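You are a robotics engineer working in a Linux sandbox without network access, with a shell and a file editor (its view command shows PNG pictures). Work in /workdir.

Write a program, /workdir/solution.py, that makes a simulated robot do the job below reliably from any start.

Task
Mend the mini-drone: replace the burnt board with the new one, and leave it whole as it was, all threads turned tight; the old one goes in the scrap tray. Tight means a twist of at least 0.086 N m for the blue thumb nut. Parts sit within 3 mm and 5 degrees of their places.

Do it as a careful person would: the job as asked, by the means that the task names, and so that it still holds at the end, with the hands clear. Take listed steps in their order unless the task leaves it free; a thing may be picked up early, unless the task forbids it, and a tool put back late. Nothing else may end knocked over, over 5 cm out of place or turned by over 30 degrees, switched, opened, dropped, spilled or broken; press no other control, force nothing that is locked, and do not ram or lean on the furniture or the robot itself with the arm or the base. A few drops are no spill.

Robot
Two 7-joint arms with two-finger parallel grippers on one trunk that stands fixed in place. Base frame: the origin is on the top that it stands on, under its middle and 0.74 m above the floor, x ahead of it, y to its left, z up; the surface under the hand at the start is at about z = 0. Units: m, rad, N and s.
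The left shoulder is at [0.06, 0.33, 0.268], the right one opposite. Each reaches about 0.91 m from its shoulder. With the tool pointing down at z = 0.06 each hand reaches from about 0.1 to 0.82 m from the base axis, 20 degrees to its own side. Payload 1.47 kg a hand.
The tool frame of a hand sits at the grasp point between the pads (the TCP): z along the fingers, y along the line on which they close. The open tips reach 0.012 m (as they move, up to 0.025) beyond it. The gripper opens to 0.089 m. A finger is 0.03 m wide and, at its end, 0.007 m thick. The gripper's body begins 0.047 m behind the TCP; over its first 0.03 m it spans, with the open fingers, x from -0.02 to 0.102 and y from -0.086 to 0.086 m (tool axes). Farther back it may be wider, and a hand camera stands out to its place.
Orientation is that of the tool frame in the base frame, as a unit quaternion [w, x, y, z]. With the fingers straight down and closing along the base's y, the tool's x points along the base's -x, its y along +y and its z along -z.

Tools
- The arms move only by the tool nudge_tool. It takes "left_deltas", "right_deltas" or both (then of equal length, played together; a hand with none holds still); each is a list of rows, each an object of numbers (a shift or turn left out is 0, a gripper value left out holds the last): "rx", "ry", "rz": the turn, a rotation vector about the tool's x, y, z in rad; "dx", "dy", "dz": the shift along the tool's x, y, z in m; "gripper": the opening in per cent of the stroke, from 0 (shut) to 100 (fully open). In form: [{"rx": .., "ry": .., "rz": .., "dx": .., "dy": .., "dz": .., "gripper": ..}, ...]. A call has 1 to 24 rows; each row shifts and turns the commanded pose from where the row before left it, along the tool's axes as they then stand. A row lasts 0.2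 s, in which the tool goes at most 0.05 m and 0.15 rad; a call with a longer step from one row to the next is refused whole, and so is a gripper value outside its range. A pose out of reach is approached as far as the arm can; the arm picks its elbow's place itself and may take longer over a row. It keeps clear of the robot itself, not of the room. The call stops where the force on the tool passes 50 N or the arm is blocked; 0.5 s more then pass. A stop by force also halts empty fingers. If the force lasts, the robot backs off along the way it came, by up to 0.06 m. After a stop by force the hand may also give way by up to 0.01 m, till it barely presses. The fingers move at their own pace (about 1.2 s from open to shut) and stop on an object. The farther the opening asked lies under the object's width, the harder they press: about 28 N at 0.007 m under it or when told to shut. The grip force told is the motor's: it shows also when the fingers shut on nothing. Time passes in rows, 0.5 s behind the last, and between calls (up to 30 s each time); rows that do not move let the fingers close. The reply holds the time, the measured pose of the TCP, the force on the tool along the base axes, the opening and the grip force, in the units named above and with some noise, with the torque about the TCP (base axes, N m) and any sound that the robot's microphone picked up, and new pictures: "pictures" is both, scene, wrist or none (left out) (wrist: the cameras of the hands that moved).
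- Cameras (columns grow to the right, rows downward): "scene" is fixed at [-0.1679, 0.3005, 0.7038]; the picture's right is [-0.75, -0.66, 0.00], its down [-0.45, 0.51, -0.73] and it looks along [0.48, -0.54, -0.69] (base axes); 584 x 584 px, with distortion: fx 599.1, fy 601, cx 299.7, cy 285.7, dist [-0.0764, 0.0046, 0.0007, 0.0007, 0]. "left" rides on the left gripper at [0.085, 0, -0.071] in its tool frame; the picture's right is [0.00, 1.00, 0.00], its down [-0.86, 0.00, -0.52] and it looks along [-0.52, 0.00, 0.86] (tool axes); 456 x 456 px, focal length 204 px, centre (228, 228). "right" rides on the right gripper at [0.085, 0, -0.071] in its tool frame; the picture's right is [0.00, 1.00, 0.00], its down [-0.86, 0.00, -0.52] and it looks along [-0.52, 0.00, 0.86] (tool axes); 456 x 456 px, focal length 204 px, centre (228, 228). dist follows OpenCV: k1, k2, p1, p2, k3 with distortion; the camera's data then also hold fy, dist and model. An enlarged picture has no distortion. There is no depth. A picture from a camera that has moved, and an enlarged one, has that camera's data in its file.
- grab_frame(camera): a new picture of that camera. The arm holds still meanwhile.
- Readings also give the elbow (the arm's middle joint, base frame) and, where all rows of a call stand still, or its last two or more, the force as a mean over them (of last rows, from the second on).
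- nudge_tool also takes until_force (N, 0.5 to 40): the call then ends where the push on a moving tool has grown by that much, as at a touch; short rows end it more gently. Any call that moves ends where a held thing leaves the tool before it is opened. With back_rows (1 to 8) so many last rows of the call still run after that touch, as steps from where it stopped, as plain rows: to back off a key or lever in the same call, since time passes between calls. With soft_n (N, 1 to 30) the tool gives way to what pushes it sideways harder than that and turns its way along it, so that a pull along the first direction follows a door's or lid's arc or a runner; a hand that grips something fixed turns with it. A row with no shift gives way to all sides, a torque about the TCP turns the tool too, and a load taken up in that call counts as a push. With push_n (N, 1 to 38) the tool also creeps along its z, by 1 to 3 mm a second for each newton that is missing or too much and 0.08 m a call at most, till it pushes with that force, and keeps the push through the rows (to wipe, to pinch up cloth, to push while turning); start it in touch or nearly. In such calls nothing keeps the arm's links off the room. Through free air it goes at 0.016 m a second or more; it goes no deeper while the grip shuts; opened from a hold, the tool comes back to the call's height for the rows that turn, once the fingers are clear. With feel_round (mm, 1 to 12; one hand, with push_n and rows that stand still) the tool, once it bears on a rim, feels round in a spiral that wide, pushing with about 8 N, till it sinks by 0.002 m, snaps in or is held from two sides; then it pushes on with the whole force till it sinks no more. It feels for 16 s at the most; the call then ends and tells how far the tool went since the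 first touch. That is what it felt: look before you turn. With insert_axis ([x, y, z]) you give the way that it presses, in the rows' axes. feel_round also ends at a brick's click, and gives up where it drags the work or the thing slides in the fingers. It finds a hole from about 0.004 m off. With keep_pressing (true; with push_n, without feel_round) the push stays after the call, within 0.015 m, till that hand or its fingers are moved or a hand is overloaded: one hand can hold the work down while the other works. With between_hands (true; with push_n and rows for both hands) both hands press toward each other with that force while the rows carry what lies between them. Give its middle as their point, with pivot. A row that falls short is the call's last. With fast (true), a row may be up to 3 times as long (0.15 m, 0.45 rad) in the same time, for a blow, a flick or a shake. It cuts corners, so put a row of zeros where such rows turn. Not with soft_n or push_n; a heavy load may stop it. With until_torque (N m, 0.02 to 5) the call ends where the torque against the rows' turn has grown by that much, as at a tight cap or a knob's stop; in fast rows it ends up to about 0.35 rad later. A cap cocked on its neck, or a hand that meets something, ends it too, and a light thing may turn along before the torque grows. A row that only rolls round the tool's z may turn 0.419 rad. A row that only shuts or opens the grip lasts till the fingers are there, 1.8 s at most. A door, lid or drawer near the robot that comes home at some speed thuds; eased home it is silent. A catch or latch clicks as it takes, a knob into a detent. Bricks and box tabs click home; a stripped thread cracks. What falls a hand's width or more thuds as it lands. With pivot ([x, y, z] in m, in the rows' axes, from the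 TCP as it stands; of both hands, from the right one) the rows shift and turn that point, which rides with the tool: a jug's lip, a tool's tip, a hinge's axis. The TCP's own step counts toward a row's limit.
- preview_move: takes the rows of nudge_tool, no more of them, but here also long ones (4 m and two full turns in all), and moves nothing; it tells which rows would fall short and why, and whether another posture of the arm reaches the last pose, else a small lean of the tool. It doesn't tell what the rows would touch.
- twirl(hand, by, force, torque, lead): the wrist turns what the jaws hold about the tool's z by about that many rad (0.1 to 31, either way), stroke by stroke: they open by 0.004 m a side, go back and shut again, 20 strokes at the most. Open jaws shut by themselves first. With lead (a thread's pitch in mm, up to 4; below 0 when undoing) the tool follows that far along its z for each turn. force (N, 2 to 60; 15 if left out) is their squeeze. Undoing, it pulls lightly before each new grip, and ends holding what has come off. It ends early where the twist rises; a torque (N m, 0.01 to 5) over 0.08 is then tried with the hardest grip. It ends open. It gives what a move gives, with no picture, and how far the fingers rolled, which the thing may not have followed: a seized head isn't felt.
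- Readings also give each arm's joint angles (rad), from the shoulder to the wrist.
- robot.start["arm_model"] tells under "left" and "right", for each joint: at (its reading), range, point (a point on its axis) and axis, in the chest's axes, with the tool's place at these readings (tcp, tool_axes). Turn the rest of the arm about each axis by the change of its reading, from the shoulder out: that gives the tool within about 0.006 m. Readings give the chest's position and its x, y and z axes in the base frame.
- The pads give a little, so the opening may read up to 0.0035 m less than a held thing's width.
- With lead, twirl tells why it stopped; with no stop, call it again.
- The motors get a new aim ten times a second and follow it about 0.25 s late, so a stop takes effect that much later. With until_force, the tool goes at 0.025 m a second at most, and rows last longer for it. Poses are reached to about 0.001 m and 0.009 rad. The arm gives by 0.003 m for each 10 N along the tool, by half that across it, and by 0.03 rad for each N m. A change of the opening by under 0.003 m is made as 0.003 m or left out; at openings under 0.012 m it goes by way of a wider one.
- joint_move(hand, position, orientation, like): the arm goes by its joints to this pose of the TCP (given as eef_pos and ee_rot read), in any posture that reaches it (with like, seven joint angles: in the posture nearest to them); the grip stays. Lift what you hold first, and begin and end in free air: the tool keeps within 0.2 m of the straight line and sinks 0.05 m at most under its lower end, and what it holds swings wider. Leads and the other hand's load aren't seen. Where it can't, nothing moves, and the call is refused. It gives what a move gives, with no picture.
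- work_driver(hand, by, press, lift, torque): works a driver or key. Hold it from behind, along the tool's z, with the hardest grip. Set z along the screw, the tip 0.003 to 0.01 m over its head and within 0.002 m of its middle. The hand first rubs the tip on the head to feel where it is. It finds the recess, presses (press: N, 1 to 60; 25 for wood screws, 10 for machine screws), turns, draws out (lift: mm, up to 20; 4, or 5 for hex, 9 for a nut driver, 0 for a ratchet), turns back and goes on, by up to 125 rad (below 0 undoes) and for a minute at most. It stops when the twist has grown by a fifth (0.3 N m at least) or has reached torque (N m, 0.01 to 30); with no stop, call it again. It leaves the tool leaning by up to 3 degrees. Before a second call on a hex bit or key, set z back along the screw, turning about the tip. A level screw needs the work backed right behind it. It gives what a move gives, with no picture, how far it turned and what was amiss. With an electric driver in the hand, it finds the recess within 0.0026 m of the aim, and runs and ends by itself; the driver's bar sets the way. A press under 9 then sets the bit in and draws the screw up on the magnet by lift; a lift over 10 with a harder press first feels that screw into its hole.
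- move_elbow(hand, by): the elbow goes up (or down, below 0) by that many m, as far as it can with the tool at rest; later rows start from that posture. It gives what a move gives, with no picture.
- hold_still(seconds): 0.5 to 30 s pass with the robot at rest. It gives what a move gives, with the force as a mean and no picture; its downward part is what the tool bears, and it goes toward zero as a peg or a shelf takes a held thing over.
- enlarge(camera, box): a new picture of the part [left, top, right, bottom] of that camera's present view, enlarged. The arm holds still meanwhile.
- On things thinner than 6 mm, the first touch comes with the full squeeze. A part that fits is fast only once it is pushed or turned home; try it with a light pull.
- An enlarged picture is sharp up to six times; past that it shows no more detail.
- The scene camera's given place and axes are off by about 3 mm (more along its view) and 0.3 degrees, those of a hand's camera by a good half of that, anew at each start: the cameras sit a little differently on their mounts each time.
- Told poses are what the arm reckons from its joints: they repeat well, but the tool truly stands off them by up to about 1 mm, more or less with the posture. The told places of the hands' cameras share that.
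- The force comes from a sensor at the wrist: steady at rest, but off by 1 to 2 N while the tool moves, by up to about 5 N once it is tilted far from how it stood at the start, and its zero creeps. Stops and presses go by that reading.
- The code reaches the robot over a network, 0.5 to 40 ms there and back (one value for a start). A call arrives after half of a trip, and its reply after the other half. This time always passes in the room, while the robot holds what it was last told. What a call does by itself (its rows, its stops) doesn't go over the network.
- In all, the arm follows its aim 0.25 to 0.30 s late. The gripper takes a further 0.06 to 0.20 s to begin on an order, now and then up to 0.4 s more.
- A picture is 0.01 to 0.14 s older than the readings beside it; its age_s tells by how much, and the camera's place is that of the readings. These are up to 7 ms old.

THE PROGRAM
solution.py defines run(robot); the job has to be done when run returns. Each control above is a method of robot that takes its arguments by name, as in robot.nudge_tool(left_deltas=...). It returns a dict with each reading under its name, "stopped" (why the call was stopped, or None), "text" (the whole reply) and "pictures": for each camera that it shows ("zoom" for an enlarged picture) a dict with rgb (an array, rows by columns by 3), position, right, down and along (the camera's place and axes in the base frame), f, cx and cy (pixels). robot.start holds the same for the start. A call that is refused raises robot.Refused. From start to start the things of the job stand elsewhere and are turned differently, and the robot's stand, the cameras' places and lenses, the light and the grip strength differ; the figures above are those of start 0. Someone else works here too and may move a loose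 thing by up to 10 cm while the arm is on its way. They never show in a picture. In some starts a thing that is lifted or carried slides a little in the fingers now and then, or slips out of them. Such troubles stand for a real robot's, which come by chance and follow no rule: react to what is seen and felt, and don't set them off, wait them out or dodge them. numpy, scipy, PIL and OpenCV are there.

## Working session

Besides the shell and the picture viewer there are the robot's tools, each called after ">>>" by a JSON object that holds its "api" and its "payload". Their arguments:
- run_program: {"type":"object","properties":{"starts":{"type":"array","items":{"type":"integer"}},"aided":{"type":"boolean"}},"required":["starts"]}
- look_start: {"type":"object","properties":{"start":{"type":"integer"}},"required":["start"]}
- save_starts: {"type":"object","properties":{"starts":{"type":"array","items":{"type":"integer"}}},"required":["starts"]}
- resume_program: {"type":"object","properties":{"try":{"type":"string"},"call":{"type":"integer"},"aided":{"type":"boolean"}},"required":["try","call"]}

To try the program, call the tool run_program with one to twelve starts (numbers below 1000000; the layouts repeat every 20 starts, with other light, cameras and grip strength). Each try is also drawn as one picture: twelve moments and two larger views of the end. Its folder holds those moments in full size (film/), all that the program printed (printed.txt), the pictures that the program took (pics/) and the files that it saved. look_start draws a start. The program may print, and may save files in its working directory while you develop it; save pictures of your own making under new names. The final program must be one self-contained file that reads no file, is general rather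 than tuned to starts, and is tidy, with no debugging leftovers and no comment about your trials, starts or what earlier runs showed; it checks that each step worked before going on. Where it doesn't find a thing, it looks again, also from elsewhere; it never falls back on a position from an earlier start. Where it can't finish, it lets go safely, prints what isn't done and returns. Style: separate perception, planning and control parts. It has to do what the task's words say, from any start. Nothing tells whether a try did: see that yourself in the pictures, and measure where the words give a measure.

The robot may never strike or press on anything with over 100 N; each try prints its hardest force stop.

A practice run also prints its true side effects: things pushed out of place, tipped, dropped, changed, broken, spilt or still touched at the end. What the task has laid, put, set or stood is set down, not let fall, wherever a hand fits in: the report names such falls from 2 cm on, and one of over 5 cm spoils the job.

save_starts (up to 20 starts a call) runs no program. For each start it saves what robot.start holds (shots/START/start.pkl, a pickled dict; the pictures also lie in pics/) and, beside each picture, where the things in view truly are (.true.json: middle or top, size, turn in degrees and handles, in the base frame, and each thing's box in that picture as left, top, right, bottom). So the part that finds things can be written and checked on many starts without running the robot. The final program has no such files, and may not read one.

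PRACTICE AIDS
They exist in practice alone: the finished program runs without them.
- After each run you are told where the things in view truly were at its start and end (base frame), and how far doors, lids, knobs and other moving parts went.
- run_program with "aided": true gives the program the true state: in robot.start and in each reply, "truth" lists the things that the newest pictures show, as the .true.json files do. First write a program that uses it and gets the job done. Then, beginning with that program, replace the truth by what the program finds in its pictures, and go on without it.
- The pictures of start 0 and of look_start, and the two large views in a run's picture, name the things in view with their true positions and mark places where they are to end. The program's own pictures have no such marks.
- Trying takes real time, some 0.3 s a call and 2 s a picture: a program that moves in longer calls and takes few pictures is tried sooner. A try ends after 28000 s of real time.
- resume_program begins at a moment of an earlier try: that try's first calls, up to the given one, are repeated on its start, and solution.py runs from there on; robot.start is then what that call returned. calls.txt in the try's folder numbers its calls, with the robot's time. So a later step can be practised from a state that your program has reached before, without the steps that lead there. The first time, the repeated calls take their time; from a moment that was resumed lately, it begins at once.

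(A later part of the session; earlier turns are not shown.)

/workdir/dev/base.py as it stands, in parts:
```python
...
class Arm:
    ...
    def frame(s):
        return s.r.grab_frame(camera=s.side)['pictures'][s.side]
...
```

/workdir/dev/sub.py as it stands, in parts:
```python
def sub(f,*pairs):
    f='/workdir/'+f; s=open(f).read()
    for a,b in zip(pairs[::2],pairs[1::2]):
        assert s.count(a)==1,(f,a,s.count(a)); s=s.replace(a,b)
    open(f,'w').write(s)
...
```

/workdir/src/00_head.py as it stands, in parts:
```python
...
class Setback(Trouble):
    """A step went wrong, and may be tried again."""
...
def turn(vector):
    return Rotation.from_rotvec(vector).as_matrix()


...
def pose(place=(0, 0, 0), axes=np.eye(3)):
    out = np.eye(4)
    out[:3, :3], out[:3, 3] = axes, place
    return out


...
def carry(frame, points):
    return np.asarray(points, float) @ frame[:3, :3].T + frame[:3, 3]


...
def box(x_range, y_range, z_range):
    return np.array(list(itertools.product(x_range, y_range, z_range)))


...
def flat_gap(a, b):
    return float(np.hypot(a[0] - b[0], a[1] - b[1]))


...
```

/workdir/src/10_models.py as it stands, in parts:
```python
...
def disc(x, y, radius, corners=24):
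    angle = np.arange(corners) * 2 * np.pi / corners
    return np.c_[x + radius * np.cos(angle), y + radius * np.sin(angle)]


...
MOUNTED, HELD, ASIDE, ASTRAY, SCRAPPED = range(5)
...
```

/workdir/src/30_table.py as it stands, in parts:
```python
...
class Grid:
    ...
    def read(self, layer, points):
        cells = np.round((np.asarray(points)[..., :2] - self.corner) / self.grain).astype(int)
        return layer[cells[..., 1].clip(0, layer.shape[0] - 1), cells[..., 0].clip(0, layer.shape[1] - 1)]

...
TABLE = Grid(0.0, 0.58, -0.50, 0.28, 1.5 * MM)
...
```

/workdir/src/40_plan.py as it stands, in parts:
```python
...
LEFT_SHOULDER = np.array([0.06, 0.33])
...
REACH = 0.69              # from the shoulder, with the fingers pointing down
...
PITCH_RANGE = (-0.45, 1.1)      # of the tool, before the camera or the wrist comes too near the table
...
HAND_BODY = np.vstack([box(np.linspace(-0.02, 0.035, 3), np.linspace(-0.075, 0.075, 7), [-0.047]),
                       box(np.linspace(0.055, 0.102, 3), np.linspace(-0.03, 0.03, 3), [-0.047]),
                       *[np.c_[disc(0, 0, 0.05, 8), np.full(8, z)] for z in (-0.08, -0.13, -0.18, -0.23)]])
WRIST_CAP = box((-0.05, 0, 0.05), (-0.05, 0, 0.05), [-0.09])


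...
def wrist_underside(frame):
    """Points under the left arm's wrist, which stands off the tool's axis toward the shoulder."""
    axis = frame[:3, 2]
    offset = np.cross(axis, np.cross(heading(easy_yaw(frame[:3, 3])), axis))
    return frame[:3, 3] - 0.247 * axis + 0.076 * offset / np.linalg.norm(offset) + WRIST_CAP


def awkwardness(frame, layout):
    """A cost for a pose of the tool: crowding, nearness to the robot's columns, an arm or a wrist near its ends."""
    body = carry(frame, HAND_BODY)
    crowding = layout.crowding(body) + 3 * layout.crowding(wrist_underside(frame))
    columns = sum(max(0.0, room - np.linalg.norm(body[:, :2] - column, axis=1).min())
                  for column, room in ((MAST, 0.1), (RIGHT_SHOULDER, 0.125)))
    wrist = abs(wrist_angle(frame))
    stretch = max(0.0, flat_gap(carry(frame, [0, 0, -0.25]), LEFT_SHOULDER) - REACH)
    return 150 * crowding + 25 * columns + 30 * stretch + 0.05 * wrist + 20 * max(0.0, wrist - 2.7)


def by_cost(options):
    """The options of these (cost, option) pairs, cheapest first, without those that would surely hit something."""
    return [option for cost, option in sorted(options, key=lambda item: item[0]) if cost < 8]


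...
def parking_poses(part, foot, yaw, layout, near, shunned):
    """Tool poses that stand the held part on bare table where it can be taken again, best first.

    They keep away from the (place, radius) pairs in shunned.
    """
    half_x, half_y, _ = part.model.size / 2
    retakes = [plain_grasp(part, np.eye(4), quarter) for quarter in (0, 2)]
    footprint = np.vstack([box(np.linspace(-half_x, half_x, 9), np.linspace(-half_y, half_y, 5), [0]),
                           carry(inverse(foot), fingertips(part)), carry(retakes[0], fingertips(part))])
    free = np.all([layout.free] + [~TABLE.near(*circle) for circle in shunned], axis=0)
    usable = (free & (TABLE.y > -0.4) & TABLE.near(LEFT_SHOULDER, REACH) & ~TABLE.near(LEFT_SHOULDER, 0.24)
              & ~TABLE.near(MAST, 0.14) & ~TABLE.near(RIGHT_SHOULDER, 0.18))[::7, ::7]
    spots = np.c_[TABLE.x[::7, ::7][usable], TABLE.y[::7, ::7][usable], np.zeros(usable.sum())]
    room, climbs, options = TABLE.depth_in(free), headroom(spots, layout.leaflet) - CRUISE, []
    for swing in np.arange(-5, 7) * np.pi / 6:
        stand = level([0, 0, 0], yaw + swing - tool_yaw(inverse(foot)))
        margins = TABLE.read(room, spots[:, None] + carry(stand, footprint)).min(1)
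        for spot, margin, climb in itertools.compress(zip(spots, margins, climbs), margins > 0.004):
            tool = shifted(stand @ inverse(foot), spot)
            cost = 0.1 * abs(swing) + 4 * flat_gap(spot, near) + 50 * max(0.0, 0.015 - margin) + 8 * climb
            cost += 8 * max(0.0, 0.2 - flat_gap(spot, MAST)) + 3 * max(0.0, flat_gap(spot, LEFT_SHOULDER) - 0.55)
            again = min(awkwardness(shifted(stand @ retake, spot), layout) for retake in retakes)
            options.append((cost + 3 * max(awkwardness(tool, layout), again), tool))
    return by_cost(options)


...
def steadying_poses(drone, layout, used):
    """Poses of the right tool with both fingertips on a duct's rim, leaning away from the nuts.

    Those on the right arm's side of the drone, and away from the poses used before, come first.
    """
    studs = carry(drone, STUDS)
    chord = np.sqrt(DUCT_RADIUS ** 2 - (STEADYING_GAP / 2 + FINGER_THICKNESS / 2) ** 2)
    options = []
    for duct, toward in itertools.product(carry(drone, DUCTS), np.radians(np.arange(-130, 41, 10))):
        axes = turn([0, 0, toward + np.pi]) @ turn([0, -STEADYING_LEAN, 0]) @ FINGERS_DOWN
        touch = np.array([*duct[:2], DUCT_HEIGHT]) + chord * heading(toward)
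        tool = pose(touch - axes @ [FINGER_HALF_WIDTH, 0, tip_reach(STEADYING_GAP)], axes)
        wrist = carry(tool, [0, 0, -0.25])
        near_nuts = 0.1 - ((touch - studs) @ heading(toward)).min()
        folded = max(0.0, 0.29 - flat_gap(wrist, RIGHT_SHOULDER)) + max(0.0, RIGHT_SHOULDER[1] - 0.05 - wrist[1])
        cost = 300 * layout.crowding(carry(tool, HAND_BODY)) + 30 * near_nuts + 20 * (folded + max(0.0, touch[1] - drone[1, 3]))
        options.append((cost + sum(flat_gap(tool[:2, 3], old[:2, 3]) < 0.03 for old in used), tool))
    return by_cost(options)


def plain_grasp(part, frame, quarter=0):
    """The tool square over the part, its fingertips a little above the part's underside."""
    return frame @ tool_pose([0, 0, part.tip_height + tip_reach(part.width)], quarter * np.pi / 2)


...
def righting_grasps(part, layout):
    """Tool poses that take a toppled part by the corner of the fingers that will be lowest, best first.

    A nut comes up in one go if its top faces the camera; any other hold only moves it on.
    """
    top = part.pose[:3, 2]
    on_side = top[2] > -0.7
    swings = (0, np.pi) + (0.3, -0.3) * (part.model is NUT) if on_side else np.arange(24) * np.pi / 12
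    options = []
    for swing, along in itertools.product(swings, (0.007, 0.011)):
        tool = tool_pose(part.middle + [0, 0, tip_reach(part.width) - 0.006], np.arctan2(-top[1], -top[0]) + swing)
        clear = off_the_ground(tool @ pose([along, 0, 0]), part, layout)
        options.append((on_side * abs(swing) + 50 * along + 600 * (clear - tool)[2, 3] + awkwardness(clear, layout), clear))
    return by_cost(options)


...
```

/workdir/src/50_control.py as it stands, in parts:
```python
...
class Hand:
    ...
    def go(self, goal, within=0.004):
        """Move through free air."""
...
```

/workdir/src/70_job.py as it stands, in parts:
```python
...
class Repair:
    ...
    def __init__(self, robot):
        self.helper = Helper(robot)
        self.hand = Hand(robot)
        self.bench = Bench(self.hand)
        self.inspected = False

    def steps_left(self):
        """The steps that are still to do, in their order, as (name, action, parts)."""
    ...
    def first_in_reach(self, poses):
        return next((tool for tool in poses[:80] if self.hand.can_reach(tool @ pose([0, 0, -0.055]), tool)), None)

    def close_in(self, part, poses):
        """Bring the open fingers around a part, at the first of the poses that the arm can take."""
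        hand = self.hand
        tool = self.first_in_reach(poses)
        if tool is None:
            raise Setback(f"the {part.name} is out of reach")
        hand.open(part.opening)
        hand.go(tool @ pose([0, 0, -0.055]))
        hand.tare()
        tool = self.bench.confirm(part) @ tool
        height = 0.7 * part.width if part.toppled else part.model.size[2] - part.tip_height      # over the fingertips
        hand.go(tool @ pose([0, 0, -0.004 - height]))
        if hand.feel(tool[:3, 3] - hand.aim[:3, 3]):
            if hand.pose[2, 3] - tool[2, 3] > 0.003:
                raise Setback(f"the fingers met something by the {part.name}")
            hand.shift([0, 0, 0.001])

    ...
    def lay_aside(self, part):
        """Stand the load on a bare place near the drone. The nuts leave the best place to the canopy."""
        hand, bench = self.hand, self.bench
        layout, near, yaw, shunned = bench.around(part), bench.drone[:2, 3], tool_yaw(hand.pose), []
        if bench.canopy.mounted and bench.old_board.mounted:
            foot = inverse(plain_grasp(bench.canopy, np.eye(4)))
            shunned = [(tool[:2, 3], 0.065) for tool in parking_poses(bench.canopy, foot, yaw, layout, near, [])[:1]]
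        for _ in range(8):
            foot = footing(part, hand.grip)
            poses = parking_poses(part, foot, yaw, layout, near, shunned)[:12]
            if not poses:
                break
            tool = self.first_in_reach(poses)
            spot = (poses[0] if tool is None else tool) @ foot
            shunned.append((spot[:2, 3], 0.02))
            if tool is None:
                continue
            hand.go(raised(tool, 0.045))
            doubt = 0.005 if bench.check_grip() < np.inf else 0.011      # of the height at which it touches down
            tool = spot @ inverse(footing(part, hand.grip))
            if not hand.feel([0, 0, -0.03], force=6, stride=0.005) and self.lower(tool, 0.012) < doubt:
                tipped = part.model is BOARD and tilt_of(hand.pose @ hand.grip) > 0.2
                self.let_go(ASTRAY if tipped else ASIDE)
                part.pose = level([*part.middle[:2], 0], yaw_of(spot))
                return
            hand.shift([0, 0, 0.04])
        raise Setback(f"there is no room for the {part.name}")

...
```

View /workdir/runs/059_start5/film.png

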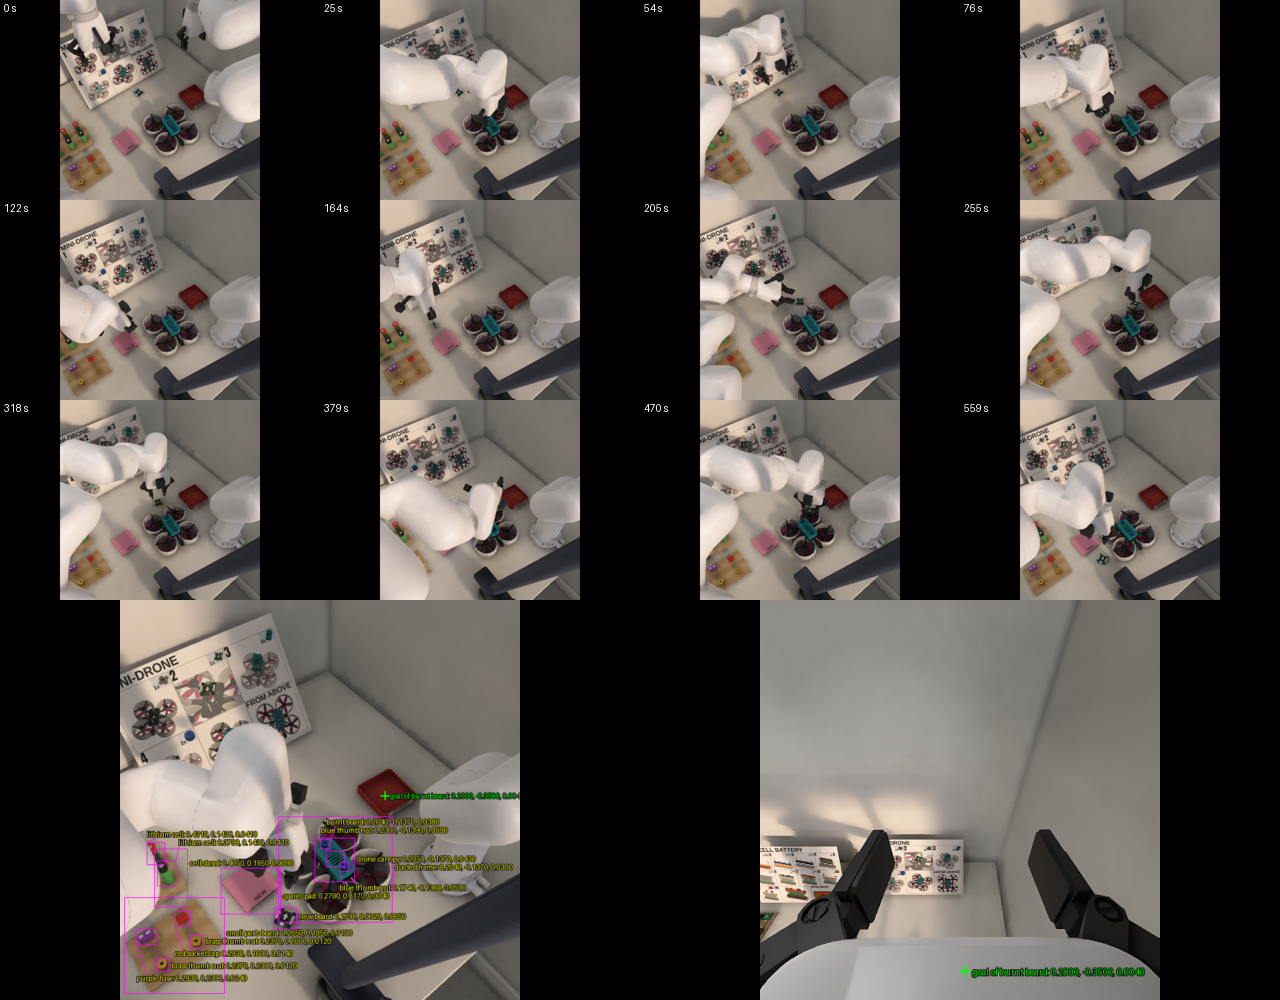

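```bash
cd /workdir && cat > dev/ed.py <<'EOF'
from sub import *
sub('src/40_plan.py',
'''WRIST_CAP = box((-0.05, 0, 0.05), (-0.05, 0, 0.05), [-0.09])
''','''WRIST_SETBACK = 0.247     # from the TCP
WRIST_CAP = box((-0.05, 0, 0.05), (-0.05, 0, 0.05), [-0.09])
WRIST_GIRTH = np.c_[disc(0, 0, 0.12, 12), np.full(12, -0.02)]
''',
'''    return frame[:3, 3] - 0.247 * axis + 0.076''','''    return frame[:3, 3] - WRIST_SETBACK * axis + 0.076''',
'''    body = carry(frame, HAND_BODY)
    crowding = layout.crowding(body) + 3 * layout.crowding(wrist_underside(frame))
''','''    body, girth = carry(frame, HAND_BODY), carry(frame, [0, 0, -WRIST_SETBACK]) + WRIST_GIRTH
    crowding = layout.crowding(body) + 3 * layout.crowding(wrist_underside(frame))
    crowding += 0.4 * max(0.0, (TABLE.read(layout.leaflet, girth) - girth[:, 2]).max())
''',
'''    stretch = max(0.0, flat_gap(carry(frame, [0, 0, -0.25]), LEFT_SHOULDER) - REACH)''',
'''    stretch = max(0.0, flat_gap(carry(frame, [0, 0, -WRIST_SETBACK]), LEFT_SHOULDER) - REACH)''',
'''        wrist = carry(tool, [0, 0, -0.25])''','''        wrist = carry(tool, [0, 0, -WRIST_SETBACK])''',
'''    retakes = [plain_grasp(part, np.eye(4), quarter) for quarter in (0, 2)]
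''','''    retakes = [plain_grasp(part, np.eye(4), quarter) @ pose(axes=turn([0, PITCH_RANGE[0] * part.face_down, 0]))
               for quarter in (0, 2)]
''',
'''        options.append((on_side * abs(swing) + 50 * along + 600 * (clear - tool)[2, 3] + awkwardness(clear, layout), clear))
    return by_cost(options)
''','''        cost = on_side * abs(swing) + 50 * along + 10 * (clear - tool)[2, 3] / part.width
        options.append((cost + awkwardness(clear, layout), clear))
    return by_cost(options)


def untried_first(poses, tried):
    """The tool poses, with those last that come the same way to the same place as the tried ones."""
    def alike(a, b):
        return flat_gap(a[:2, 3], b[:2, 3]) < 0.025 and a[:3, 2] @ b[:3, 2] > 0.95 and abs(a[:3, 1] @ b[:3, 1]) > 0.9

    return sorted(poses, key=lambda tool: sum(alike(tool, old) for old in tried))
''')
sub('src/70_job.py',
'''        self.inspected = False

''','''        self.barred = []                    # tool poses on the way to which the fingers met something
        self.inspected = False

''',
'''        tool = self.first_in_reach(poses)
        if tool is None:
            raise Setback(f"the {part.name} is out of reach")''','''        tool = self.first_in_reach(untried_first(poses, self.barred))
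        if tool is None:
            raise Setback(f"the {part.name} is out of reach")''',
'''        height = 0.7 * part.width if part.toppled else part.model.size[2] - part.tip_height      # over the fingertips
        hand.go(tool @ pose([0, 0, -0.004 - height]))
''','''        guarded = 0.045 if part.state == ASTRAY or part.toppled else part.model.size[2] - part.tip_height + 0.004
        hand.go(tool @ pose([0, 0, -guarded]))
''',
'''            if hand.pose[2, 3] - tool[2, 3] > 0.003:
''','''            if hand.pose[2, 3] - tool[2, 3] > 0.003:
                self.barred.append(tool)
''',
'''else 0.011      # of''','''else 0.015      # of''')
EOF
cd dev && python ed.py && cd .. && ./build.sh dev/wrap.py dev/x18.py
```

```text
2108 solution.py
```

>>> {"api": "run_program", "payload": {"starts": [2,5,6,7,12,13,15,1,4,9,17,19], "aided": true}}

```text
start 2: the program ran to its end; ended at 330 s after 127 calls; force stops 0; side effects: none; picture: runs/060_start2/film.png
truly, at the start (base frame, m): ducted frame middle [0.352, -0.105, 0.03], turned -82.0 degrees; new board middle [0.176, -0.166, 0.005], turned 26.0 degrees; drone canopy middle [0.353, -0.105, 0.043], turned -82.0 degrees; blue thumb nut middle [0.322, -0.109, 0.059], turned -82.0 degrees; blue thumb nut middle [0.384, -0.1, 0.059], turned -82.0 degrees; burnt board middle [0.353, -0.105, 0.038], turned -82.0 degrees; scrap tray top [0.23, -0.3, 0.004], turned -93.0 degrees; mini-drone leaflet middle [0.569, -0.115, 0.133], turned -90.0 degrees; lithium cell middle [0.381, 0.193, 0.041], turned -90.0 degrees; lithium cell middle [0.329, 0.193, 0.041], turned -90.0 degrees; lithium cell middle [0.381, 0.245, 0.041], turned -90.0 degrees; lithium cell middle [0.329, 0.245, 0.041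], turned -90.0 degrees; cell stand middle [0.355, 0.245, 0.009], turned -90.0 degrees; spares pad middle [0.23, 0.06, 0.004], turned -86.0 degrees; lithium cell middle [0.381, 0.297, 0.041], turned -90.0 degrees; lithium cell middle [0.329, 0.297, 0.041], turned -90.0 degrees
truly, at the end (base frame, m): ducted frame middle [0.352, -0.104, 0.03], turned -82.0 degrees; new board middle [0.475, -0.172, 0.017], turned 90.0 degrees; drone canopy middle [0.353, -0.104, 0.043], turned -82.0 degrees; scrap tray top [0.23, -0.3, 0.004], turned -93.0 degrees; mini-drone leaflet middle [0.571, -0.115, 0.133], turned -90.0 degrees; scrap tray middle [0.23, -0.3, 0.011], turned -93.0 degrees; spares pad middle [0.23, 0.06, 0.004], turned -86.0 degrees; lithium cell middle [0.381, 0.193, 0.041], turned -90.0 degrees; lithium cell middle [0.329, 0.193, 0.041], turned -90.0 degrees
drop [(474, -172, 17, 't', 120)] 44
  recover the fingers met something by the new board 57
  recover the fingers missed the new board 76
  recover the fingers missed the new board 102
  recover the fingers missed the new board 122
LOST [(475, -172, 17, 't', 123)]

start 5: the program ran to its end; ended at 1479 s after 453 calls; force stops 0; side effects: none; picture: runs/060_start5/film.png
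truly, at the start (base frame, m): ducted frame middle [0.211, -0.162, 0.03], turned -98.0 degrees; new board middle [0.458, -0.169, 0.005], turned -76.0 degrees; drone canopy middle [0.212, -0.162, 0.043], turned -98.0 degrees; blue thumb nut middle [0.181, -0.158, 0.059], turned -98.0 degrees; blue thumb nut middle [0.243, -0.166, 0.059], turned -98.0 degrees; burnt board middle [0.212, -0.162, 0.038], turned -98.0 degrees; scrap tray top [0.28, -0.35, 0.004], turned -93.0 degrees; scrap tray middle [0.28, -0.35, 0.011], turned -93.0 degrees; mini-drone leaflet middle [0.61, -0.151, 0.133], turned -89.0 degrees; lithium cell middle [0.431, 0.143, 0.041], turned -90.0 degrees; lithium cell middle [0.379, 0.143, 0.041], turned -90.0 degrees; lithium cell middle [0.431, 0.195, 0.041], turned -90.0 degrees; spares pad middle [0.28, 0.01, 0.004], turned -86.0 degrees; lithium cell middle [0.379, 0.195, 0.041], turned -90.0 degrees; cell stand middle [0.405, 0.195, 0.009], turned -90.0 degrees; lithium cell middle [0.431, 0.247, 0.041], turned -90.0 degrees
truly, at the end (base frame, m): ducted frame middle [0.211, -0.162, 0.03], turned -98.0 degrees; new board middle [0.259, -0.241, 0.027], turned 42.0 degrees; drone canopy middle [0.212, -0.163, 0.043], turned -98.0 degrees; blue thumb nut middle [0.181, -0.158, 0.059], turned -98.0 degrees; blue thumb nut middle [0.243, -0.167, 0.059], turned -98.0 degrees; burnt board middle [0.212, -0.163, 0.038], turned -98.0 degrees; scrap tray top [0.28, -0.351, 0.004], turned -94.0 degrees; spares pad middle [0.28, 0.01, 0.004], turned -86.0 degrees; scrap tray middle [0.28, -0.351, 0.011], turned -94.0 degrees; mini-drone leaflet middle [0.61, -0.151, 0.133], turned -89.0 degrees; lithium cell middle [0.379, 0.143, 0.041], turned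 -90.0 degrees; red socket cap middle [0.293, 0.16, 0.014], turned -90.0 degrees; brass thumb nut middle [0.237, 0.16, 0.012], turned 90.0 degrees; lithium cell middle [0.431, 0.143, 0.041], turned -90.0 degrees; lithium cell middle [0.379, 0.195, 0.041], turned -90.0 degrees; small parts board middle [0.265, 0.195, 0.01], turned -90.0 degrees
drop [(291, -86, 35, 't', 0)] 46
drop [(330, -279, 5, 't', 180)] 68
  recover the fingers missed the new board 84
  laid [(376, -7, 17, 't', 90)] 125
  laid [(380, -7, 5, 't', 0)] 150
drop [(333, -89, 17, 't', 90)] 171
  laid [(191, 3, 5, 't', 180)] 199
  laid [(376, -8, 17, 't', 90)] 227
  laid [(364, -8, 5, 't', 0)] 252
drop [(261, -239, 27, 't', 95)] 273
  recover the fingers missed the new board 288
  recover the new board isn't in view 357
  recover the fingers missed the new board 380
  recover the new board isn't in view 449
LOST [(259, -241, 27, 't', 95)]

start 6: the program ran to its end; ended at 614 s after 347 calls; force stops 0; side effects: none; picture: runs/060_start6/film.png
truly, at the start (base frame, m): ducted frame middle [0.236, -0.102, 0.03], turned -89.0 degrees; new board middle [0.374, -0.105, 0.005], turned 124.0 degrees; drone canopy middle [0.237, -0.102, 0.043], turned -89.0 degrees; blue thumb nut middle [0.206, -0.103, 0.059], turned -89.0 degrees; blue thumb nut middle [0.268, -0.102, 0.059], turned -89.0 degrees; burnt board middle [0.237, -0.102, 0.038], turned -89.0 degrees; scrap tray top [0.23, -0.3, 0.004], turned -93.0 degrees; mini-drone leaflet middle [0.548, -0.091, 0.133], turned -86.0 degrees; lithium cell middle [0.381, 0.193, 0.041], turned -90.0 degrees; scrap tray middle [0.23, -0.3, 0.011], turned -93.0 degrees; lithium cell middle [0.329, 0.193, 0.041], turned -90.0 degrees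; spares pad middle [0.23, 0.06, 0.004], turned -86.0 degrees; cell stand middle [0.355, 0.245, 0.009], turned -90.0 degrees; red socket cap middle [0.243, 0.21, 0.014], turned -90.0 degrees; small parts board middle [0.215, 0.245, 0.01], turned -90.0 degrees
truly, at the end (base frame, m): ducted frame middle [0.236, -0.102, 0.03], turned -89.0 degrees; new board middle [0.347, -0.216, 0.005], turned 23.0 degrees; drone canopy middle [0.237, -0.102, 0.043], turned -89.0 degrees; scrap tray top [0.23, -0.3, 0.004], turned -93.0 degrees; scrap tray middle [0.23, -0.3, 0.011], turned -93.0 degrees; mini-drone leaflet middle [0.548, -0.091, 0.133], turned -86.0 degrees; spares pad middle [0.23, 0.06, 0.004], turned -86.0 degrees; lithium cell middle [0.329, 0.193, 0.041], turned -90.0 degrees; lithium cell middle [0.381, 0.193, 0.041], turned -90.0 degrees
drop [(251, -218, 5, 't', 0)] 45
  laid [(358, -228, 5, 't', 0)] 72
drop [(346, 19, 5, 't', 180)] 92
  recover the new board slipped out of the fingers 113
drop [(180, -188, 36, 't', 5)] 138
drop [(316, -182, 35, 't', 0)] 160
drop [(304, -15, 35, 't', 0)] 182
  recover the new board slipped out of the fingers 199
  recover the fingers met something by the new board 225
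  laid [(128, 98, 17, 't', 90)] 262
  recover the arm didn't get through: out of reach 282
  laid [(132, 100, 5, 't', 0)] 319
  laid [(347, -216, 5, 't', 0)] 346

start 7: the program ran to its end; ended at 466 s after 203 calls; force stops 0; side effects: none; picture: runs/060_start7/film.png
truly, at the start (base frame, m): ducted frame middle [0.267, -0.113, 0.03], turned -101.0 degrees; new board middle [0.399, 0.062, 0.005], turned 116.0 degrees; drone canopy middle [0.268, -0.113, 0.043], turned -101.0 degrees; blue thumb nut middle [0.237, -0.107, 0.059], turned -101.0 degrees; blue thumb nut middle [0.298, -0.119, 0.059], turned -101.0 degrees; burnt board middle [0.268, -0.113, 0.038], turned -101.0 degrees; scrap tray top [0.28, -0.3, 0.004], turned -93.0 degrees; mini-drone leaflet middle [0.568, -0.152, 0.133], turned -82.0 degrees; lithium cell middle [0.431, 0.193, 0.041], turned -90.0 degrees; scrap tray middle [0.28, -0.3, 0.011], turned -93.0 degrees; lithium cell middle [0.379, 0.193, 0.041], turned -90.0 degrees; spares pad middle [0.28, 0.06, 0.004], turned -86.0 degrees; lithium cell middle [0.431, 0.245, 0.041], turned -90.0 degrees; lithium cell middle [0.379, 0.245, 0.041], turned -90.0 degrees; cell stand middle [0.405, 0.245, 0.009], turned -90.0 degrees; red socket cap middle [0.293, 0.21, 0.014], turned -90.0 degrees
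truly, at the end (base frame, m): ducted frame middle [0.267, -0.113, 0.03], turned -101.0 degrees; new board middle [0.336, -0.233, 0.005], turned 1.0 degrees; drone canopy middle [0.268, -0.113, 0.043], turned -101.0 degrees; blue thumb nut middle [0.237, -0.107, 0.059], turned -101.0 degrees; blue thumb nut middle [0.298, -0.119, 0.059], turned -101.0 degrees; burnt board middle [0.268, -0.113, 0.038], turned -101.0 degrees; scrap tray top [0.28, -0.301, 0.004], turned -94.0 degrees; scrap tray middle [0.28, -0.301, 0.011], turned -94.0 degrees; mini-drone leaflet middle [0.568, -0.152, 0.133], turned -82.0 degrees; spares pad middle [0.28, 0.06, 0.004], turned -86.0 degrees
drop [(325, -208, 35, 't', 0)] 46
drop [(366, 89, 5, 't', 0)] 68
drop [(344, -42, 36, 't', 5)] 101
drop [(336, -233, 5, 't', 180)] 123
  recover the fingers missed the new board 138
  recover the fingers missed the new board 156
  recover the fingers missed the new board 180
  recover the fingers missed the new board 198
LOST [(336, -233, 5, 't', 180)]

start 12: the program ran to its end; ended at 400 s after 215 calls; force stops 0; side effects: none; picture: runs/060_start12/film.png
truly, at the start (base frame, m): ducted frame middle [0.229, -0.12, 0.03], turned -98.0 degrees; new board middle [0.223, 0.056, 0.013], turned -39.0 degrees; drone canopy middle [0.23, -0.12, 0.043], turned -98.0 degrees; blue thumb nut middle [0.199, -0.116, 0.059], turned -98.0 degrees; blue thumb nut middle [0.261, -0.125, 0.059], turned -98.0 degrees; burnt board middle [0.23, -0.12, 0.038], turned -98.0 degrees; scrap tray top [0.23, -0.3, 0.004], turned -93.0 degrees; mini-drone leaflet middle [0.501, -0.173, 0.133], turned -104.0 degrees; scrap tray middle [0.23, -0.3, 0.011], turned -93.0 degrees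; lithium cell middle [0.381, 0.193, 0.041], turned -90.0 degrees; lithium cell middle [0.329, 0.193, 0.041], turned -90.0 degrees; lithium cell middle [0.381, 0.245, 0.041], turned -90.0 degrees; lithium cell middle [0.329, 0.245, 0.041], turned -90.0 degrees; spares pad middle [0.185, 0.088, 0.004], turned -93.0 degrees; cell stand middle [0.355, 0.245, 0.009], turned -90.0 degrees; red socket cap middle [0.243, 0.21, 0.014], turned -90.0 degrees
truly, at the end (base frame, m): ducted frame middle [0.229, -0.12, 0.03], turned -98.0 degrees; new board middle [0.367, -0.06, 0.005], turned 100.0 degrees; drone canopy middle [0.23, -0.12, 0.043], turned -98.0 degrees; blue thumb nut middle [0.2, -0.116, 0.059], turned -98.0 degrees; blue thumb nut middle [0.261, -0.125, 0.059], turned -98.0 degrees; burnt board middle [0.23, -0.12, 0.038], turned -98.0 degrees; scrap tray top [0.23, -0.3, 0.004], turned -93.0 degrees; mini-drone leaflet middle [0.501, -0.173, 0.133], turned -104.0 degrees; lithium cell middle [0.381, 0.193, 0.041], turned -90.0 degrees; lithium cell middle [0.329, 0.193, 0.041], turned -90.0 degrees; spares pad middle [0.185, 0.088, 0.004], turned -93.0 degrees; scrap tray middle [0.23, -0.3, 0.011], turned -93.0 degrees; lithium cell middle [0.381, 0.245, 0.041], turned -90.0 degrees; lithium cell middle [0.329, 0.245, 0.041], turned -90.0 degrees; red socket cap middle [0.243, 0.21, 0.014], turned -90.0 degrees; cell stand middle [0.355, 0.245, 0.009], turned -90.0 degrees
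drop [(334, 31, 5, 't', 0)] 44
drop [(328, -64, 35, 't', 0)] 76
drop [(316, -48, 35, 't', 0)] 98
drop [(181, -27, 36, 't', 7)] 121
drop [(413, -38, 5, 't', 0)] 143
  laid [(73, -132, 5, 't', 0)] 185
  laid [(367, -60, 5, 't', 0)] 214

start 13: the program ran to its end; ended at 293 s after 144 calls; force stops 0; side effects: none; picture: runs/060_start13/film.png
truly, at the start (base frame, m): ducted frame middle [0.19, -0.119, 0.03], turned -78.0 degrees; new board middle [0.272, 0.136, 0.013], turned 5.0 degrees; drone canopy middle [0.191, -0.119, 0.043], turned -78.0 degrees; blue thumb nut middle [0.16, -0.126, 0.059], turned -78.0 degrees; blue thumb nut middle [0.221, -0.113, 0.059], turned -78.0 degrees; burnt board middle [0.191, -0.119, 0.038], turned -78.0 degrees; scrap tray top [0.23, -0.3, 0.004], turned -93.0 degrees; scrap tray middle [0.23, -0.3, 0.011], turned -93.0 degrees; mini-drone leaflet middle [0.459, -0.155, 0.133], turned -88.0 degrees; lithium cell middle [0.381, 0.193, 0.041], turned -90.0 degrees; lithium cell middle [0.329, 0.193, 0.041], turned -90.0 degrees; spares pad middle [0.264, 0.091, 0.004], turned -71.0 degrees; lithium cell middle [0.381, 0.245, 0.041], turned -90.0 degrees; lithium cell middle [0.329, 0.245, 0.041], turned -90.0 degrees; cell stand middle [0.355, 0.245, 0.009], turned -90.0 degrees; lithium cell middle [0.381, 0.297, 0.041], turned -90.0 degrees
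truly, at the end (base frame, m): ducted frame middle [0.19, -0.119, 0.03], turned -78.0 degrees; new board middle [0.356, 0.097, 0.017], turned 7.0 degrees; drone canopy middle [0.191, -0.119, 0.043], turned -78.0 degrees; blue thumb nut middle [0.16, -0.126, 0.059], turned -78.0 degrees; blue thumb nut middle [0.221, -0.113, 0.059], turned -78.0 degrees; burnt board middle [0.191, -0.119, 0.038], turned -78.0 degrees; scrap tray top [0.23, -0.3, 0.004], turned -93.0 degrees; lithium cell middle [0.381, 0.193, 0.041], turned -90.0 degrees; lithium cell middle [0.329, 0.193, 0.041], turned -90.0 degrees; spares pad middle [0.264, 0.091, 0.004], turned -71.0 degrees; lithium cell middle [0.381, 0.245, 0.041], turned -90.0 degrees; lithium cell middle [0.329, 0.245, 0.041], turned -90.0 degrees; cell stand middle [0.355, 0.245, 0.009], turned -90.0 degrees; red socket cap middle [0.243, 0.21, 0.014], turned -90.0 degrees; lithium cell middle [0.381, 0.297, 0.041], turned -90.0 degrees; lithium cell middle [0.329, 0.297, 0.041], turned -90.0 degrees
drop [(273, -194, 35, 't', 0)] 44
drop [(344, -185, 5, 't', 180)] 66
  laid [(356, 97, 17, 't', 90)] 104
  recover the new board is out of reach 114
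  recover the new board is out of reach 125
  recover the arm didn't get through: out of reach 130
  recover the new board is out of reach 140
LOST [(356, 97, 17, 't', 90)]

start 15: the program ran to its end; ended at 804 s after 429 calls; force stops 0; side effects: none; picture: runs/060_start15/film.png
truly, at the start (base frame, m): ducted frame middle [0.211, -0.156, 0.03], turned -88.0 degrees; new board middle [0.398, -0.119, 0.005], turned 22.0 degrees; drone canopy middle [0.212, -0.156, 0.043], turned -88.0 degrees; blue thumb nut middle [0.181, -0.158, 0.059], turned -88.0 degrees; blue thumb nut middle [0.243, -0.155, 0.059], turned -88.0 degrees; burnt board middle [0.212, -0.156, 0.038], turned -88.0 degrees; scrap tray top [0.28, -0.35, 0.004], turned -93.0 degrees; scrap tray middle [0.28, -0.35, 0.011], turned -93.0 degrees; mini-drone leaflet middle [0.611, -0.158, 0.133], turned -90.0 degrees; spares pad middle [0.28, 0.01, 0.004], turned -86.0 degrees; lithium cell middle [0.379, 0.143, 0.041], turned -90.0 degrees; lithium cell middle [0.431, 0.143, 0.041], turned -90.0 degrees; lithium cell middle [0.379, 0.195, 0.041], turned -90.0 degrees; lithium cell middle [0.431, 0.195, 0.041], turned -90.0 degrees; red socket cap middle [0.293, 0.16, 0.014], turned -90.0 degrees; cell stand middle [0.405, 0.195, 0.009], turned -90.0 degrees
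truly, at the end (base frame, m): ducted frame middle [0.213, -0.162, 0.03], turned -88.0 degrees; new board middle [0.189, 0.025, 0.005], turned 172.0 degrees; drone canopy middle [0.214, -0.162, 0.043], turned -88.0 degrees; blue thumb nut middle [0.183, -0.163, 0.059], turned -88.0 degrees; blue thumb nut middle [0.245, -0.161, 0.059], turned -88.0 degrees; burnt board middle [0.214, -0.162, 0.038], turned -88.0 degrees; scrap tray top [0.28, -0.35, 0.004], turned -93.0 degrees; spares pad middle [0.28, 0.01, 0.004], turned -86.0 degrees; brass thumb nut middle [0.237, 0.16, 0.012], turned 90.0 degrees; small parts board middle [0.265, 0.195, 0.01], turned -90.0 degrees; lithium cell middle [0.379, 0.143, 0.041], turned -90.0 degrees; lithium cell middle [0.379, 0.195, 0.041], turned -90.0 degrees; lithium cell middle [0.431, 0.143, 0.041], turned -88.0 degrees; cell stand middle [0.405, 0.195, 0.009], turned -90.0 degrees; lithium cell middle [0.431, 0.195, 0.041], turned -90.0 degrees; scrap tray middle [0.28, -0.35, 0.011], turned -93.0 degrees
drop [(363, -91, 5, 't', 180)] 44
  laid [(158, 27, 5, 't', 180)] 91
  laid [(378, -204, 17, 't', 90)] 120
  laid [(189, 25, 5, 't', 0)] 152
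drop [(270, -237, 37, 't', 6)] 174
drop [(280, -275, 5, 't', 180)] 196
  laid [(368, -175, 5, 't', 180)] 223
  laid [(183, 55, 17, 't', 90)] 251
  laid [(177, 38, 5, 't', 0)] 276
drop [(362, -87, 5, 't', 180)] 297
  laid [(436, -183, 5, 't', 0)] 334
drop [(313, -48, 9, 't', 169)] 355
  laid [(410, 77, 17, 't', 90)] 383
  laid [(190, 25, 5, 't', 0)] 409

start 1: the program crashed; ended at 316 s after 167 calls; force stops 0; side effects: whoop board is still touched; picture: runs/060_start1/film.png
truly, at the start (base frame, m): ducted frame middle [0.184, -0.179, 0.03], turned -92.0 degrees; new board middle [0.264, 0.024, 0.01], turned 142.0 degrees; drone canopy middle [0.185, -0.179, 0.043], turned -92.0 degrees; blue thumb nut middle [0.154, -0.177, 0.059], turned -92.0 degrees; blue thumb nut middle [0.216, -0.18, 0.059], turned -92.0 degrees; burnt board middle [0.185, -0.179, 0.038], turned -92.0 degrees; scrap tray top [0.23, -0.35, 0.004], turned -93.0 degrees; mini-drone leaflet middle [0.543, -0.163, 0.133], turned -89.0 degrees; spares pad middle [0.312, -0.004, 0.004], turned -108.0 degrees; scrap tray middle [0.23, -0.35, 0.011], turned -93.0 degrees; lithium cell middle [0.381, 0.143, 0.041], turned -90.0 degrees; lithium cell middle [0.329, 0.143, 0.041], turned -90.0 degrees; lithium cell middle [0.381, 0.195, 0.041], turned -90.0 degrees; lithium cell middle [0.329, 0.195, 0.041], turned -90.0 degrees; red socket cap middle [0.243, 0.16, 0.014], turned -90.0 degrees; cell stand middle [0.355, 0.195, 0.009], turned -90.0 degrees
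truly, at the end (base frame, m): ducted frame middle [0.184, -0.179, 0.03], turned -92.0 degrees; new board middle [0.155, -0.228, 0.114], turned 42.0 degrees; drone canopy middle [0.185, -0.179, 0.043], turned -92.0 degrees; blue thumb nut middle [0.154, -0.177, 0.059], turned -92.0 degrees; burnt board middle [0.185, -0.179, 0.038], turned -92.0 degrees; scrap tray middle [0.23, -0.35, 0.011], turned -93.0 degrees; spares pad middle [0.312, -0.004, 0.004], turned -108.0 degrees; mini-drone leaflet middle [0.543, -0.163, 0.133], turned -89.0 degrees; brass thumb nut middle [0.187, 0.16, 0.012], turned 90.0 degrees; red socket cap middle [0.243, 0.16, 0.014], turned -90.0 degrees; lithium cell middle [0.329, 0.143, 0.041], turned -90.0 degrees
drop [(321, -296, 5, 't', 180)] 46
  laid [(199, -18, 5, 't', 180)] 83
  laid [(171, 23, 17, 't', 90)] 118
  laid [(180, 13, 5, 't', 0)] 145
Traceback (most recent call last):
  File "solution.py", line 2104, in run
    hand.go(tool_pose(place,easy_yaw(place)+rng.uniform(-1.5,1.5)),within=0.03)
    ~~~~~~~^^^^^^^^^^^^^^^^^^^^^^^^^^^^^^^^^^^^^^^^^^^^^^^^^^^^^^^^^^^^^^^^^^^^
  File "solution.py", line 2046, in g
    r=f(*a,**k); log('   ',name,show(a,r)); return r
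  File "solution.py", line 1352, in go
    raise Setback(f"the arm didn't get through: {stopped or 'out of reach'}")
<run_path>.Setback: the arm didn't get through: out of reach

start 4: the program crashed; ended at 114 s after 82 calls; force stops 0; side effects: whoop board is still touched; picture: runs/060_start4/film.png
truly, at the start (base frame, m): ducted frame middle [0.188, -0.147, 0.03], turned -90.0 degrees; new board middle [0.074, 0.039, 0.011], turned -17.0 degrees; drone canopy middle [0.189, -0.147, 0.043], turned -90.0 degrees; blue thumb nut middle [0.158, -0.147, 0.059], turned -90.0 degrees; blue thumb nut middle [0.22, -0.147, 0.059], turned -90.0 degrees; burnt board middle [0.189, -0.147, 0.038], turned -90.0 degrees; scrap tray top [0.18, -0.35, 0.004], turned -93.0 degrees; mini-drone leaflet middle [0.461, -0.208, 0.133], turned -93.0 degrees; lithium cell middle [0.331, 0.143, 0.041], turned -90.0 degrees; lithium cell middle [0.279, 0.143, 0.041], turned -90.0 degrees; lithium cell middle [0.331, 0.195, 0.041], turned -90.0 degrees; scrap tray middle [0.18, -0.35, 0.011], turned -93.0 degrees; lithium cell middle [0.279, 0.195, 0.041], turned -90.0 degrees; cell stand middle [0.305, 0.195, 0.009], turned -90.0 degrees; spares pad middle [0.121, 0.048, 0.004], turned -89.0 degrees; red socket cap middle [0.193, 0.16, 0.014], turned -90.0 degrees
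truly, at the end (base frame, m): ducted frame middle [0.184, -0.151, 0.03], turned -89.0 degrees; new board middle [0.162, -0.211, 0.115], turned -102.0 degrees; drone canopy middle [0.185, -0.151, 0.043], turned -89.0 degrees; blue thumb nut middle [0.154, -0.151, 0.059], turned -89.0 degrees; blue thumb nut middle [0.216, -0.151, 0.059], turned -89.0 degrees; scrap tray top [0.18, -0.35, 0.004], turned -93.0 degrees; scrap tray middle [0.18, -0.35, 0.011], turned -93.0 degrees; spares pad middle [0.121, 0.048, 0.004], turned -89.0 degrees; mini-drone leaflet middle [0.461, -0.208, 0.133], turned -93.0 degrees; lithium cell middle [0.279, 0.143, 0.041], turned -90.0 degrees; red socket cap middle [0.193, 0.16, 0.014], turned -90.0 degrees; brass thumb nut middle [0.137, 0.16, 0.012], turned 90.0 degrees; small parts board middle [0.165, 0.195, 0.01], turned -90.0 degrees; cell stand middle [0.305, 0.195, 0.009], turned -90.0 degrees
  laid [(317, -60, 5, 't', 0)] 65
Traceback (most recent call last):
  File "solution.py", line 2104, in run
    hand.go(tool_pose(place,easy_yaw(place)+rng.uniform(-1.5,1.5)),within=0.03)
    ~~~~~~~^^^^^^^^^^^^^^^^^^^^^^^^^^^^^^^^^^^^^^^^^^^^^^^^^^^^^^^^^^^^^^^^^^^^
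  File "solution.py", line 2046, in g
    r=f(*a,**k); log('   ',name,show(a,r)); return r
  File "solution.py", line 1352, in go
    raise Setback(f"the arm didn't get through: {stopped or 'out of reach'}")
<run_path>.Setback: the arm didn't get through: out of reach

start 9: the program ran to its end; ended at 945 s after 493 calls; force stops 0; side effects: none; picture: runs/060_start9/film.png
truly, at the start (base frame, m): ducted frame middle [0.207, -0.162, 0.03], turned -80.0 degrees; new board middle [0.249, -0.001, 0.011], turned -155.0 degrees; drone canopy middle [0.208, -0.162, 0.043], turned -80.0 degrees; blue thumb nut middle [0.177, -0.167, 0.059], turned -80.0 degrees; blue thumb nut middle [0.238, -0.157, 0.059], turned -80.0 degrees; burnt board middle [0.208, -0.162, 0.038], turned -80.0 degrees; scrap tray top [0.28, -0.35, 0.004], turned -93.0 degrees; mini-drone leaflet middle [0.531, -0.173, 0.133], turned -99.0 degrees; lithium cell middle [0.431, 0.143, 0.041], turned -90.0 degrees; lithium cell middle [0.379, 0.143, 0.041], turned -90.0 degrees; spares pad middle [0.29, 0.023, 0.004], turned -68.0 degrees; lithium cell middle [0.431, 0.195, 0.041], turned -90.0 degrees; lithium cell middle [0.379, 0.195, 0.041], turned -90.0 degrees; cell stand middle [0.405, 0.195, 0.009], turned -90.0 degrees; red socket cap middle [0.293, 0.16, 0.014], turned -90.0 degrees; scrap tray middle [0.28, -0.35, 0.011], turned -93.0 degrees
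truly, at the end (base frame, m): ducted frame middle [0.206, -0.162, 0.03], turned -80.0 degrees; new board middle [0.189, 0.035, 0.005], turned -99.0 degrees; drone canopy middle [0.207, -0.162, 0.043], turned -80.0 degrees; blue thumb nut middle [0.177, -0.168, 0.059], turned -80.0 degrees; burnt board middle [0.207, -0.162, 0.038], turned -80.0 degrees; scrap tray top [0.281, -0.351, 0.004], turned -93.0 degrees; spares pad middle [0.29, 0.023, 0.004], turned -68.0 degrees; brass thumb nut middle [0.237, 0.16, 0.012], turned 90.0 degrees; small parts board middle [0.265, 0.195, 0.01], turned -90.0 degrees; lithium cell middle [0.379, 0.143, 0.041], turned -90.0 degrees; lithium cell middle [0.379, 0.195, 0.041], turned -90.0 degrees; lithium cell middle [0.431, 0.143, 0.041], turned -90.0 degrees; cell stand middle [0.405, 0.195, 0.009], turned -90.0 degrees; lithium cell middle [0.431, 0.195, 0.041], turned -90.0 degrees; lithium cell middle [0.431, 0.247, 0.041], turned -90.0 degrees; mini-drone leaflet middle [0.531, -0.173, 0.133], turned -99.0 degrees
  laid [(357, -122, 5, 't', 0)] 49
drop [(361, -219, 5, 't', 180)] 69
  recover the new board slipped out of the fingers 99
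  laid [(396, -7, 17, 't', 90)] 130
  laid [(389, -17, 5, 't', 0)] 175
drop [(293, -215, 36, 't', 5)] 197
drop [(374, -262, 5, 't', 0)] 219
  laid [(179, 36, 5, 't', 0)] 257
drop [(320, -271, 5, 't', 180)] 277
  recover the fingers met something by the new board 290
  laid [(178, 45, 5, 't', 180)] 322
  laid [(396, -27, 17, 't', 90)] 347
  laid [(181, 59, 5, 't', 0)] 374
drop [(368, -66, 5, 't', 180)] 395
  laid [(387, 66, 17, 't', 90)] 440
  laid [(390, 4, 5, 't', 0)] 465
  laid [(189, 35, 5, 't', 0)] 492

start 17: the program ran to its end; ended at 335 s after 188 calls; force stops 0; side effects: none; picture: runs/060_start17/film.png
truly, at the start (base frame, m): ducted frame middle [0.189, -0.127, 0.03], turned -86.0 degrees; new board middle [0.161, 0.077, 0.005], turned -124.0 degrees; drone canopy middle [0.19, -0.127, 0.043], turned -86.0 degrees; blue thumb nut middle [0.159, -0.129, 0.059], turned -86.0 degrees; blue thumb nut middle [0.221, -0.125, 0.059], turned -86.0 degrees; burnt board middle [0.19, -0.127, 0.038], turned -86.0 degrees; scrap tray top [0.28, -0.3, 0.004], turned -93.0 degrees; scrap tray middle [0.28, -0.3, 0.011], turned -93.0 degrees; mini-drone leaflet middle [0.582, -0.128, 0.133], turned -93.0 degrees; spares pad middle [0.28, 0.06, 0.004], turned -86.0 degrees; lithium cell middle [0.379, 0.193, 0.041], turned -90.0 degrees; lithium cell middle [0.431, 0.193, 0.041], turned -90.0 degrees; lithium cell middle [0.379, 0.245, 0.041], turned -90.0 degrees; lithium cell middle [0.431, 0.245, 0.041], turned -90.0 degrees; red socket cap middle [0.293, 0.21, 0.014], turned -90.0 degrees
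truly, at the end (base frame, m): ducted frame middle [0.189, -0.127, 0.03], turned -85.0 degrees; new board middle [0.325, -0.195, 0.005], turned -107.0 degrees; drone canopy middle [0.19, -0.127, 0.043], turned -85.0 degrees; blue thumb nut middle [0.159, -0.129, 0.059], turned -85.0 degrees; blue thumb nut middle [0.221, -0.124, 0.059], turned -85.0 degrees; burnt board middle [0.19, -0.127, 0.038], turned -85.0 degrees; scrap tray top [0.28, -0.3, 0.004], turned -93.0 degrees; scrap tray middle [0.28, -0.3, 0.011], turned -93.0 degrees; mini-drone leaflet middle [0.582, -0.128, 0.133], turned -93.0 degrees; spares pad middle [0.28, 0.06, 0.004], turned -86.0 degrees; red socket cap middle [0.293, 0.21, 0.014], turned -90.0 degrees
drop [(257, -55, 36, 't', 5)] 44
drop [(270, -56, 35, 't', 8)] 66
drop [(253, -233, 16, 't', 47)] 88
  laid [(346, -185, 5, 't', 0)] 117
drop [(254, -199, 37, 't', 5)] 137
drop [(224, -39, 37, 't', 0)] 159
  laid [(325, -195, 5, 't', 0)] 187

start 19: the program crashed; ended at 381 s after 194 calls; force stops 0; side effects: whoop board is still touched; picture: runs/060_start19/film.png
truly, at the start (base frame, m): ducted frame middle [0.326, -0.125, 0.03], turned -92.0 degrees; new board middle [0.315, 0.03, 0.005], turned -29.0 degrees; drone canopy middle [0.327, -0.125, 0.043], turned -92.0 degrees; blue thumb nut middle [0.296, -0.124, 0.059], turned -92.0 degrees; blue thumb nut middle [0.358, -0.126, 0.059], turned -92.0 degrees; burnt board middle [0.327, -0.125, 0.038], turned -92.0 degrees; scrap tray top [0.23, -0.3, 0.004], turned -93.0 degrees; mini-drone leaflet middle [0.569, -0.115, 0.133], turned -90.0 degrees; scrap tray middle [0.23, -0.3, 0.011], turned -93.0 degrees; lithium cell middle [0.381, 0.193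, 0.041], turned -90.0 degrees; lithium cell middle [0.329, 0.193, 0.041], turned -90.0 degrees; lithium cell middle [0.381, 0.245, 0.041], turned -90.0 degrees; lithium cell middle [0.329, 0.245, 0.041], turned -90.0 degrees; lithium cell middle [0.381, 0.297, 0.041], turned -90.0 degrees; cell stand middle [0.355, 0.245, 0.009], turned -90.0 degrees; spares pad middle [0.23, 0.06, 0.004], turned -86.0 degrees
truly, at the end (base frame, m): ducted frame middle [0.327, -0.126, 0.03], turned -91.0 degrees; new board middle [0.398, -0.122, 0.114], turned 30.0 degrees; drone canopy middle [0.328, -0.126, 0.043], turned -91.0 degrees; blue thumb nut middle [0.297, -0.125, 0.059], turned -91.0 degrees; blue thumb nut middle [0.359, -0.127, 0.059], turned -91.0 degrees; burnt board middle [0.328, -0.126, 0.038], turned -91.0 degrees; scrap tray top [0.23, -0.3, 0.004], turned -93.0 degrees; mini-drone leaflet middle [0.569, -0.115, 0.133], turned -90.0 degrees; scrap tray middle [0.23, -0.3, 0.011], turned -93.0 degrees; spares pad middle [0.23, 0.06, 0.004], turned -86.0 degrees; lithium cell middle [0.381, 0.193, 0.041], turned -90.0 degrees; red socket cap middle [0.243, 0.21, 0.014], turned -90.0 degrees; cell stand middle [0.355, 0.245, 0.009], turned -90.0 degrees; brass thumb nut middle [0.187, 0.21, 0.012], turned 90.0 degrees; lithium cell middle [0.381, 0.297, 0.041], turned -90.0 degrees; small parts board middle [0.215, 0.245, 0.01], turned -90.0 degrees
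drop [(412, -195, 35, 't', 0)] 44
drop [(268, -205, 36, 't', 5)] 66
drop [(402, 67, 5, 't', 0)] 88
drop [(437, -12, 5, 't', 180)] 121
  laid [(387, 35, 17, 't', 90)] 150
  laid [(382, 35, 5, 't', 0)] 175
Traceback (most recent call last):
  File "solution.py", line 2104, in run
    hand.go(tool_pose(place,easy_yaw(place)+rng.uniform(-1.5,1.5)),within=0.03)
    ~~~~~~~^^^^^^^^^^^^^^^^^^^^^^^^^^^^^^^^^^^^^^^^^^^^^^^^^^^^^^^^^^^^^^^^^^^^
  File "solution.py", line 2046, in g
    r=f(*a,**k); log('   ',name,show(a,r)); return r
  File "solution.py", line 1352, in go
    raise Setback(f"the arm didn't get through: {stopped or 'out of reach'}")
<run_path>.Setback: the arm didn't get through: out of reach
```

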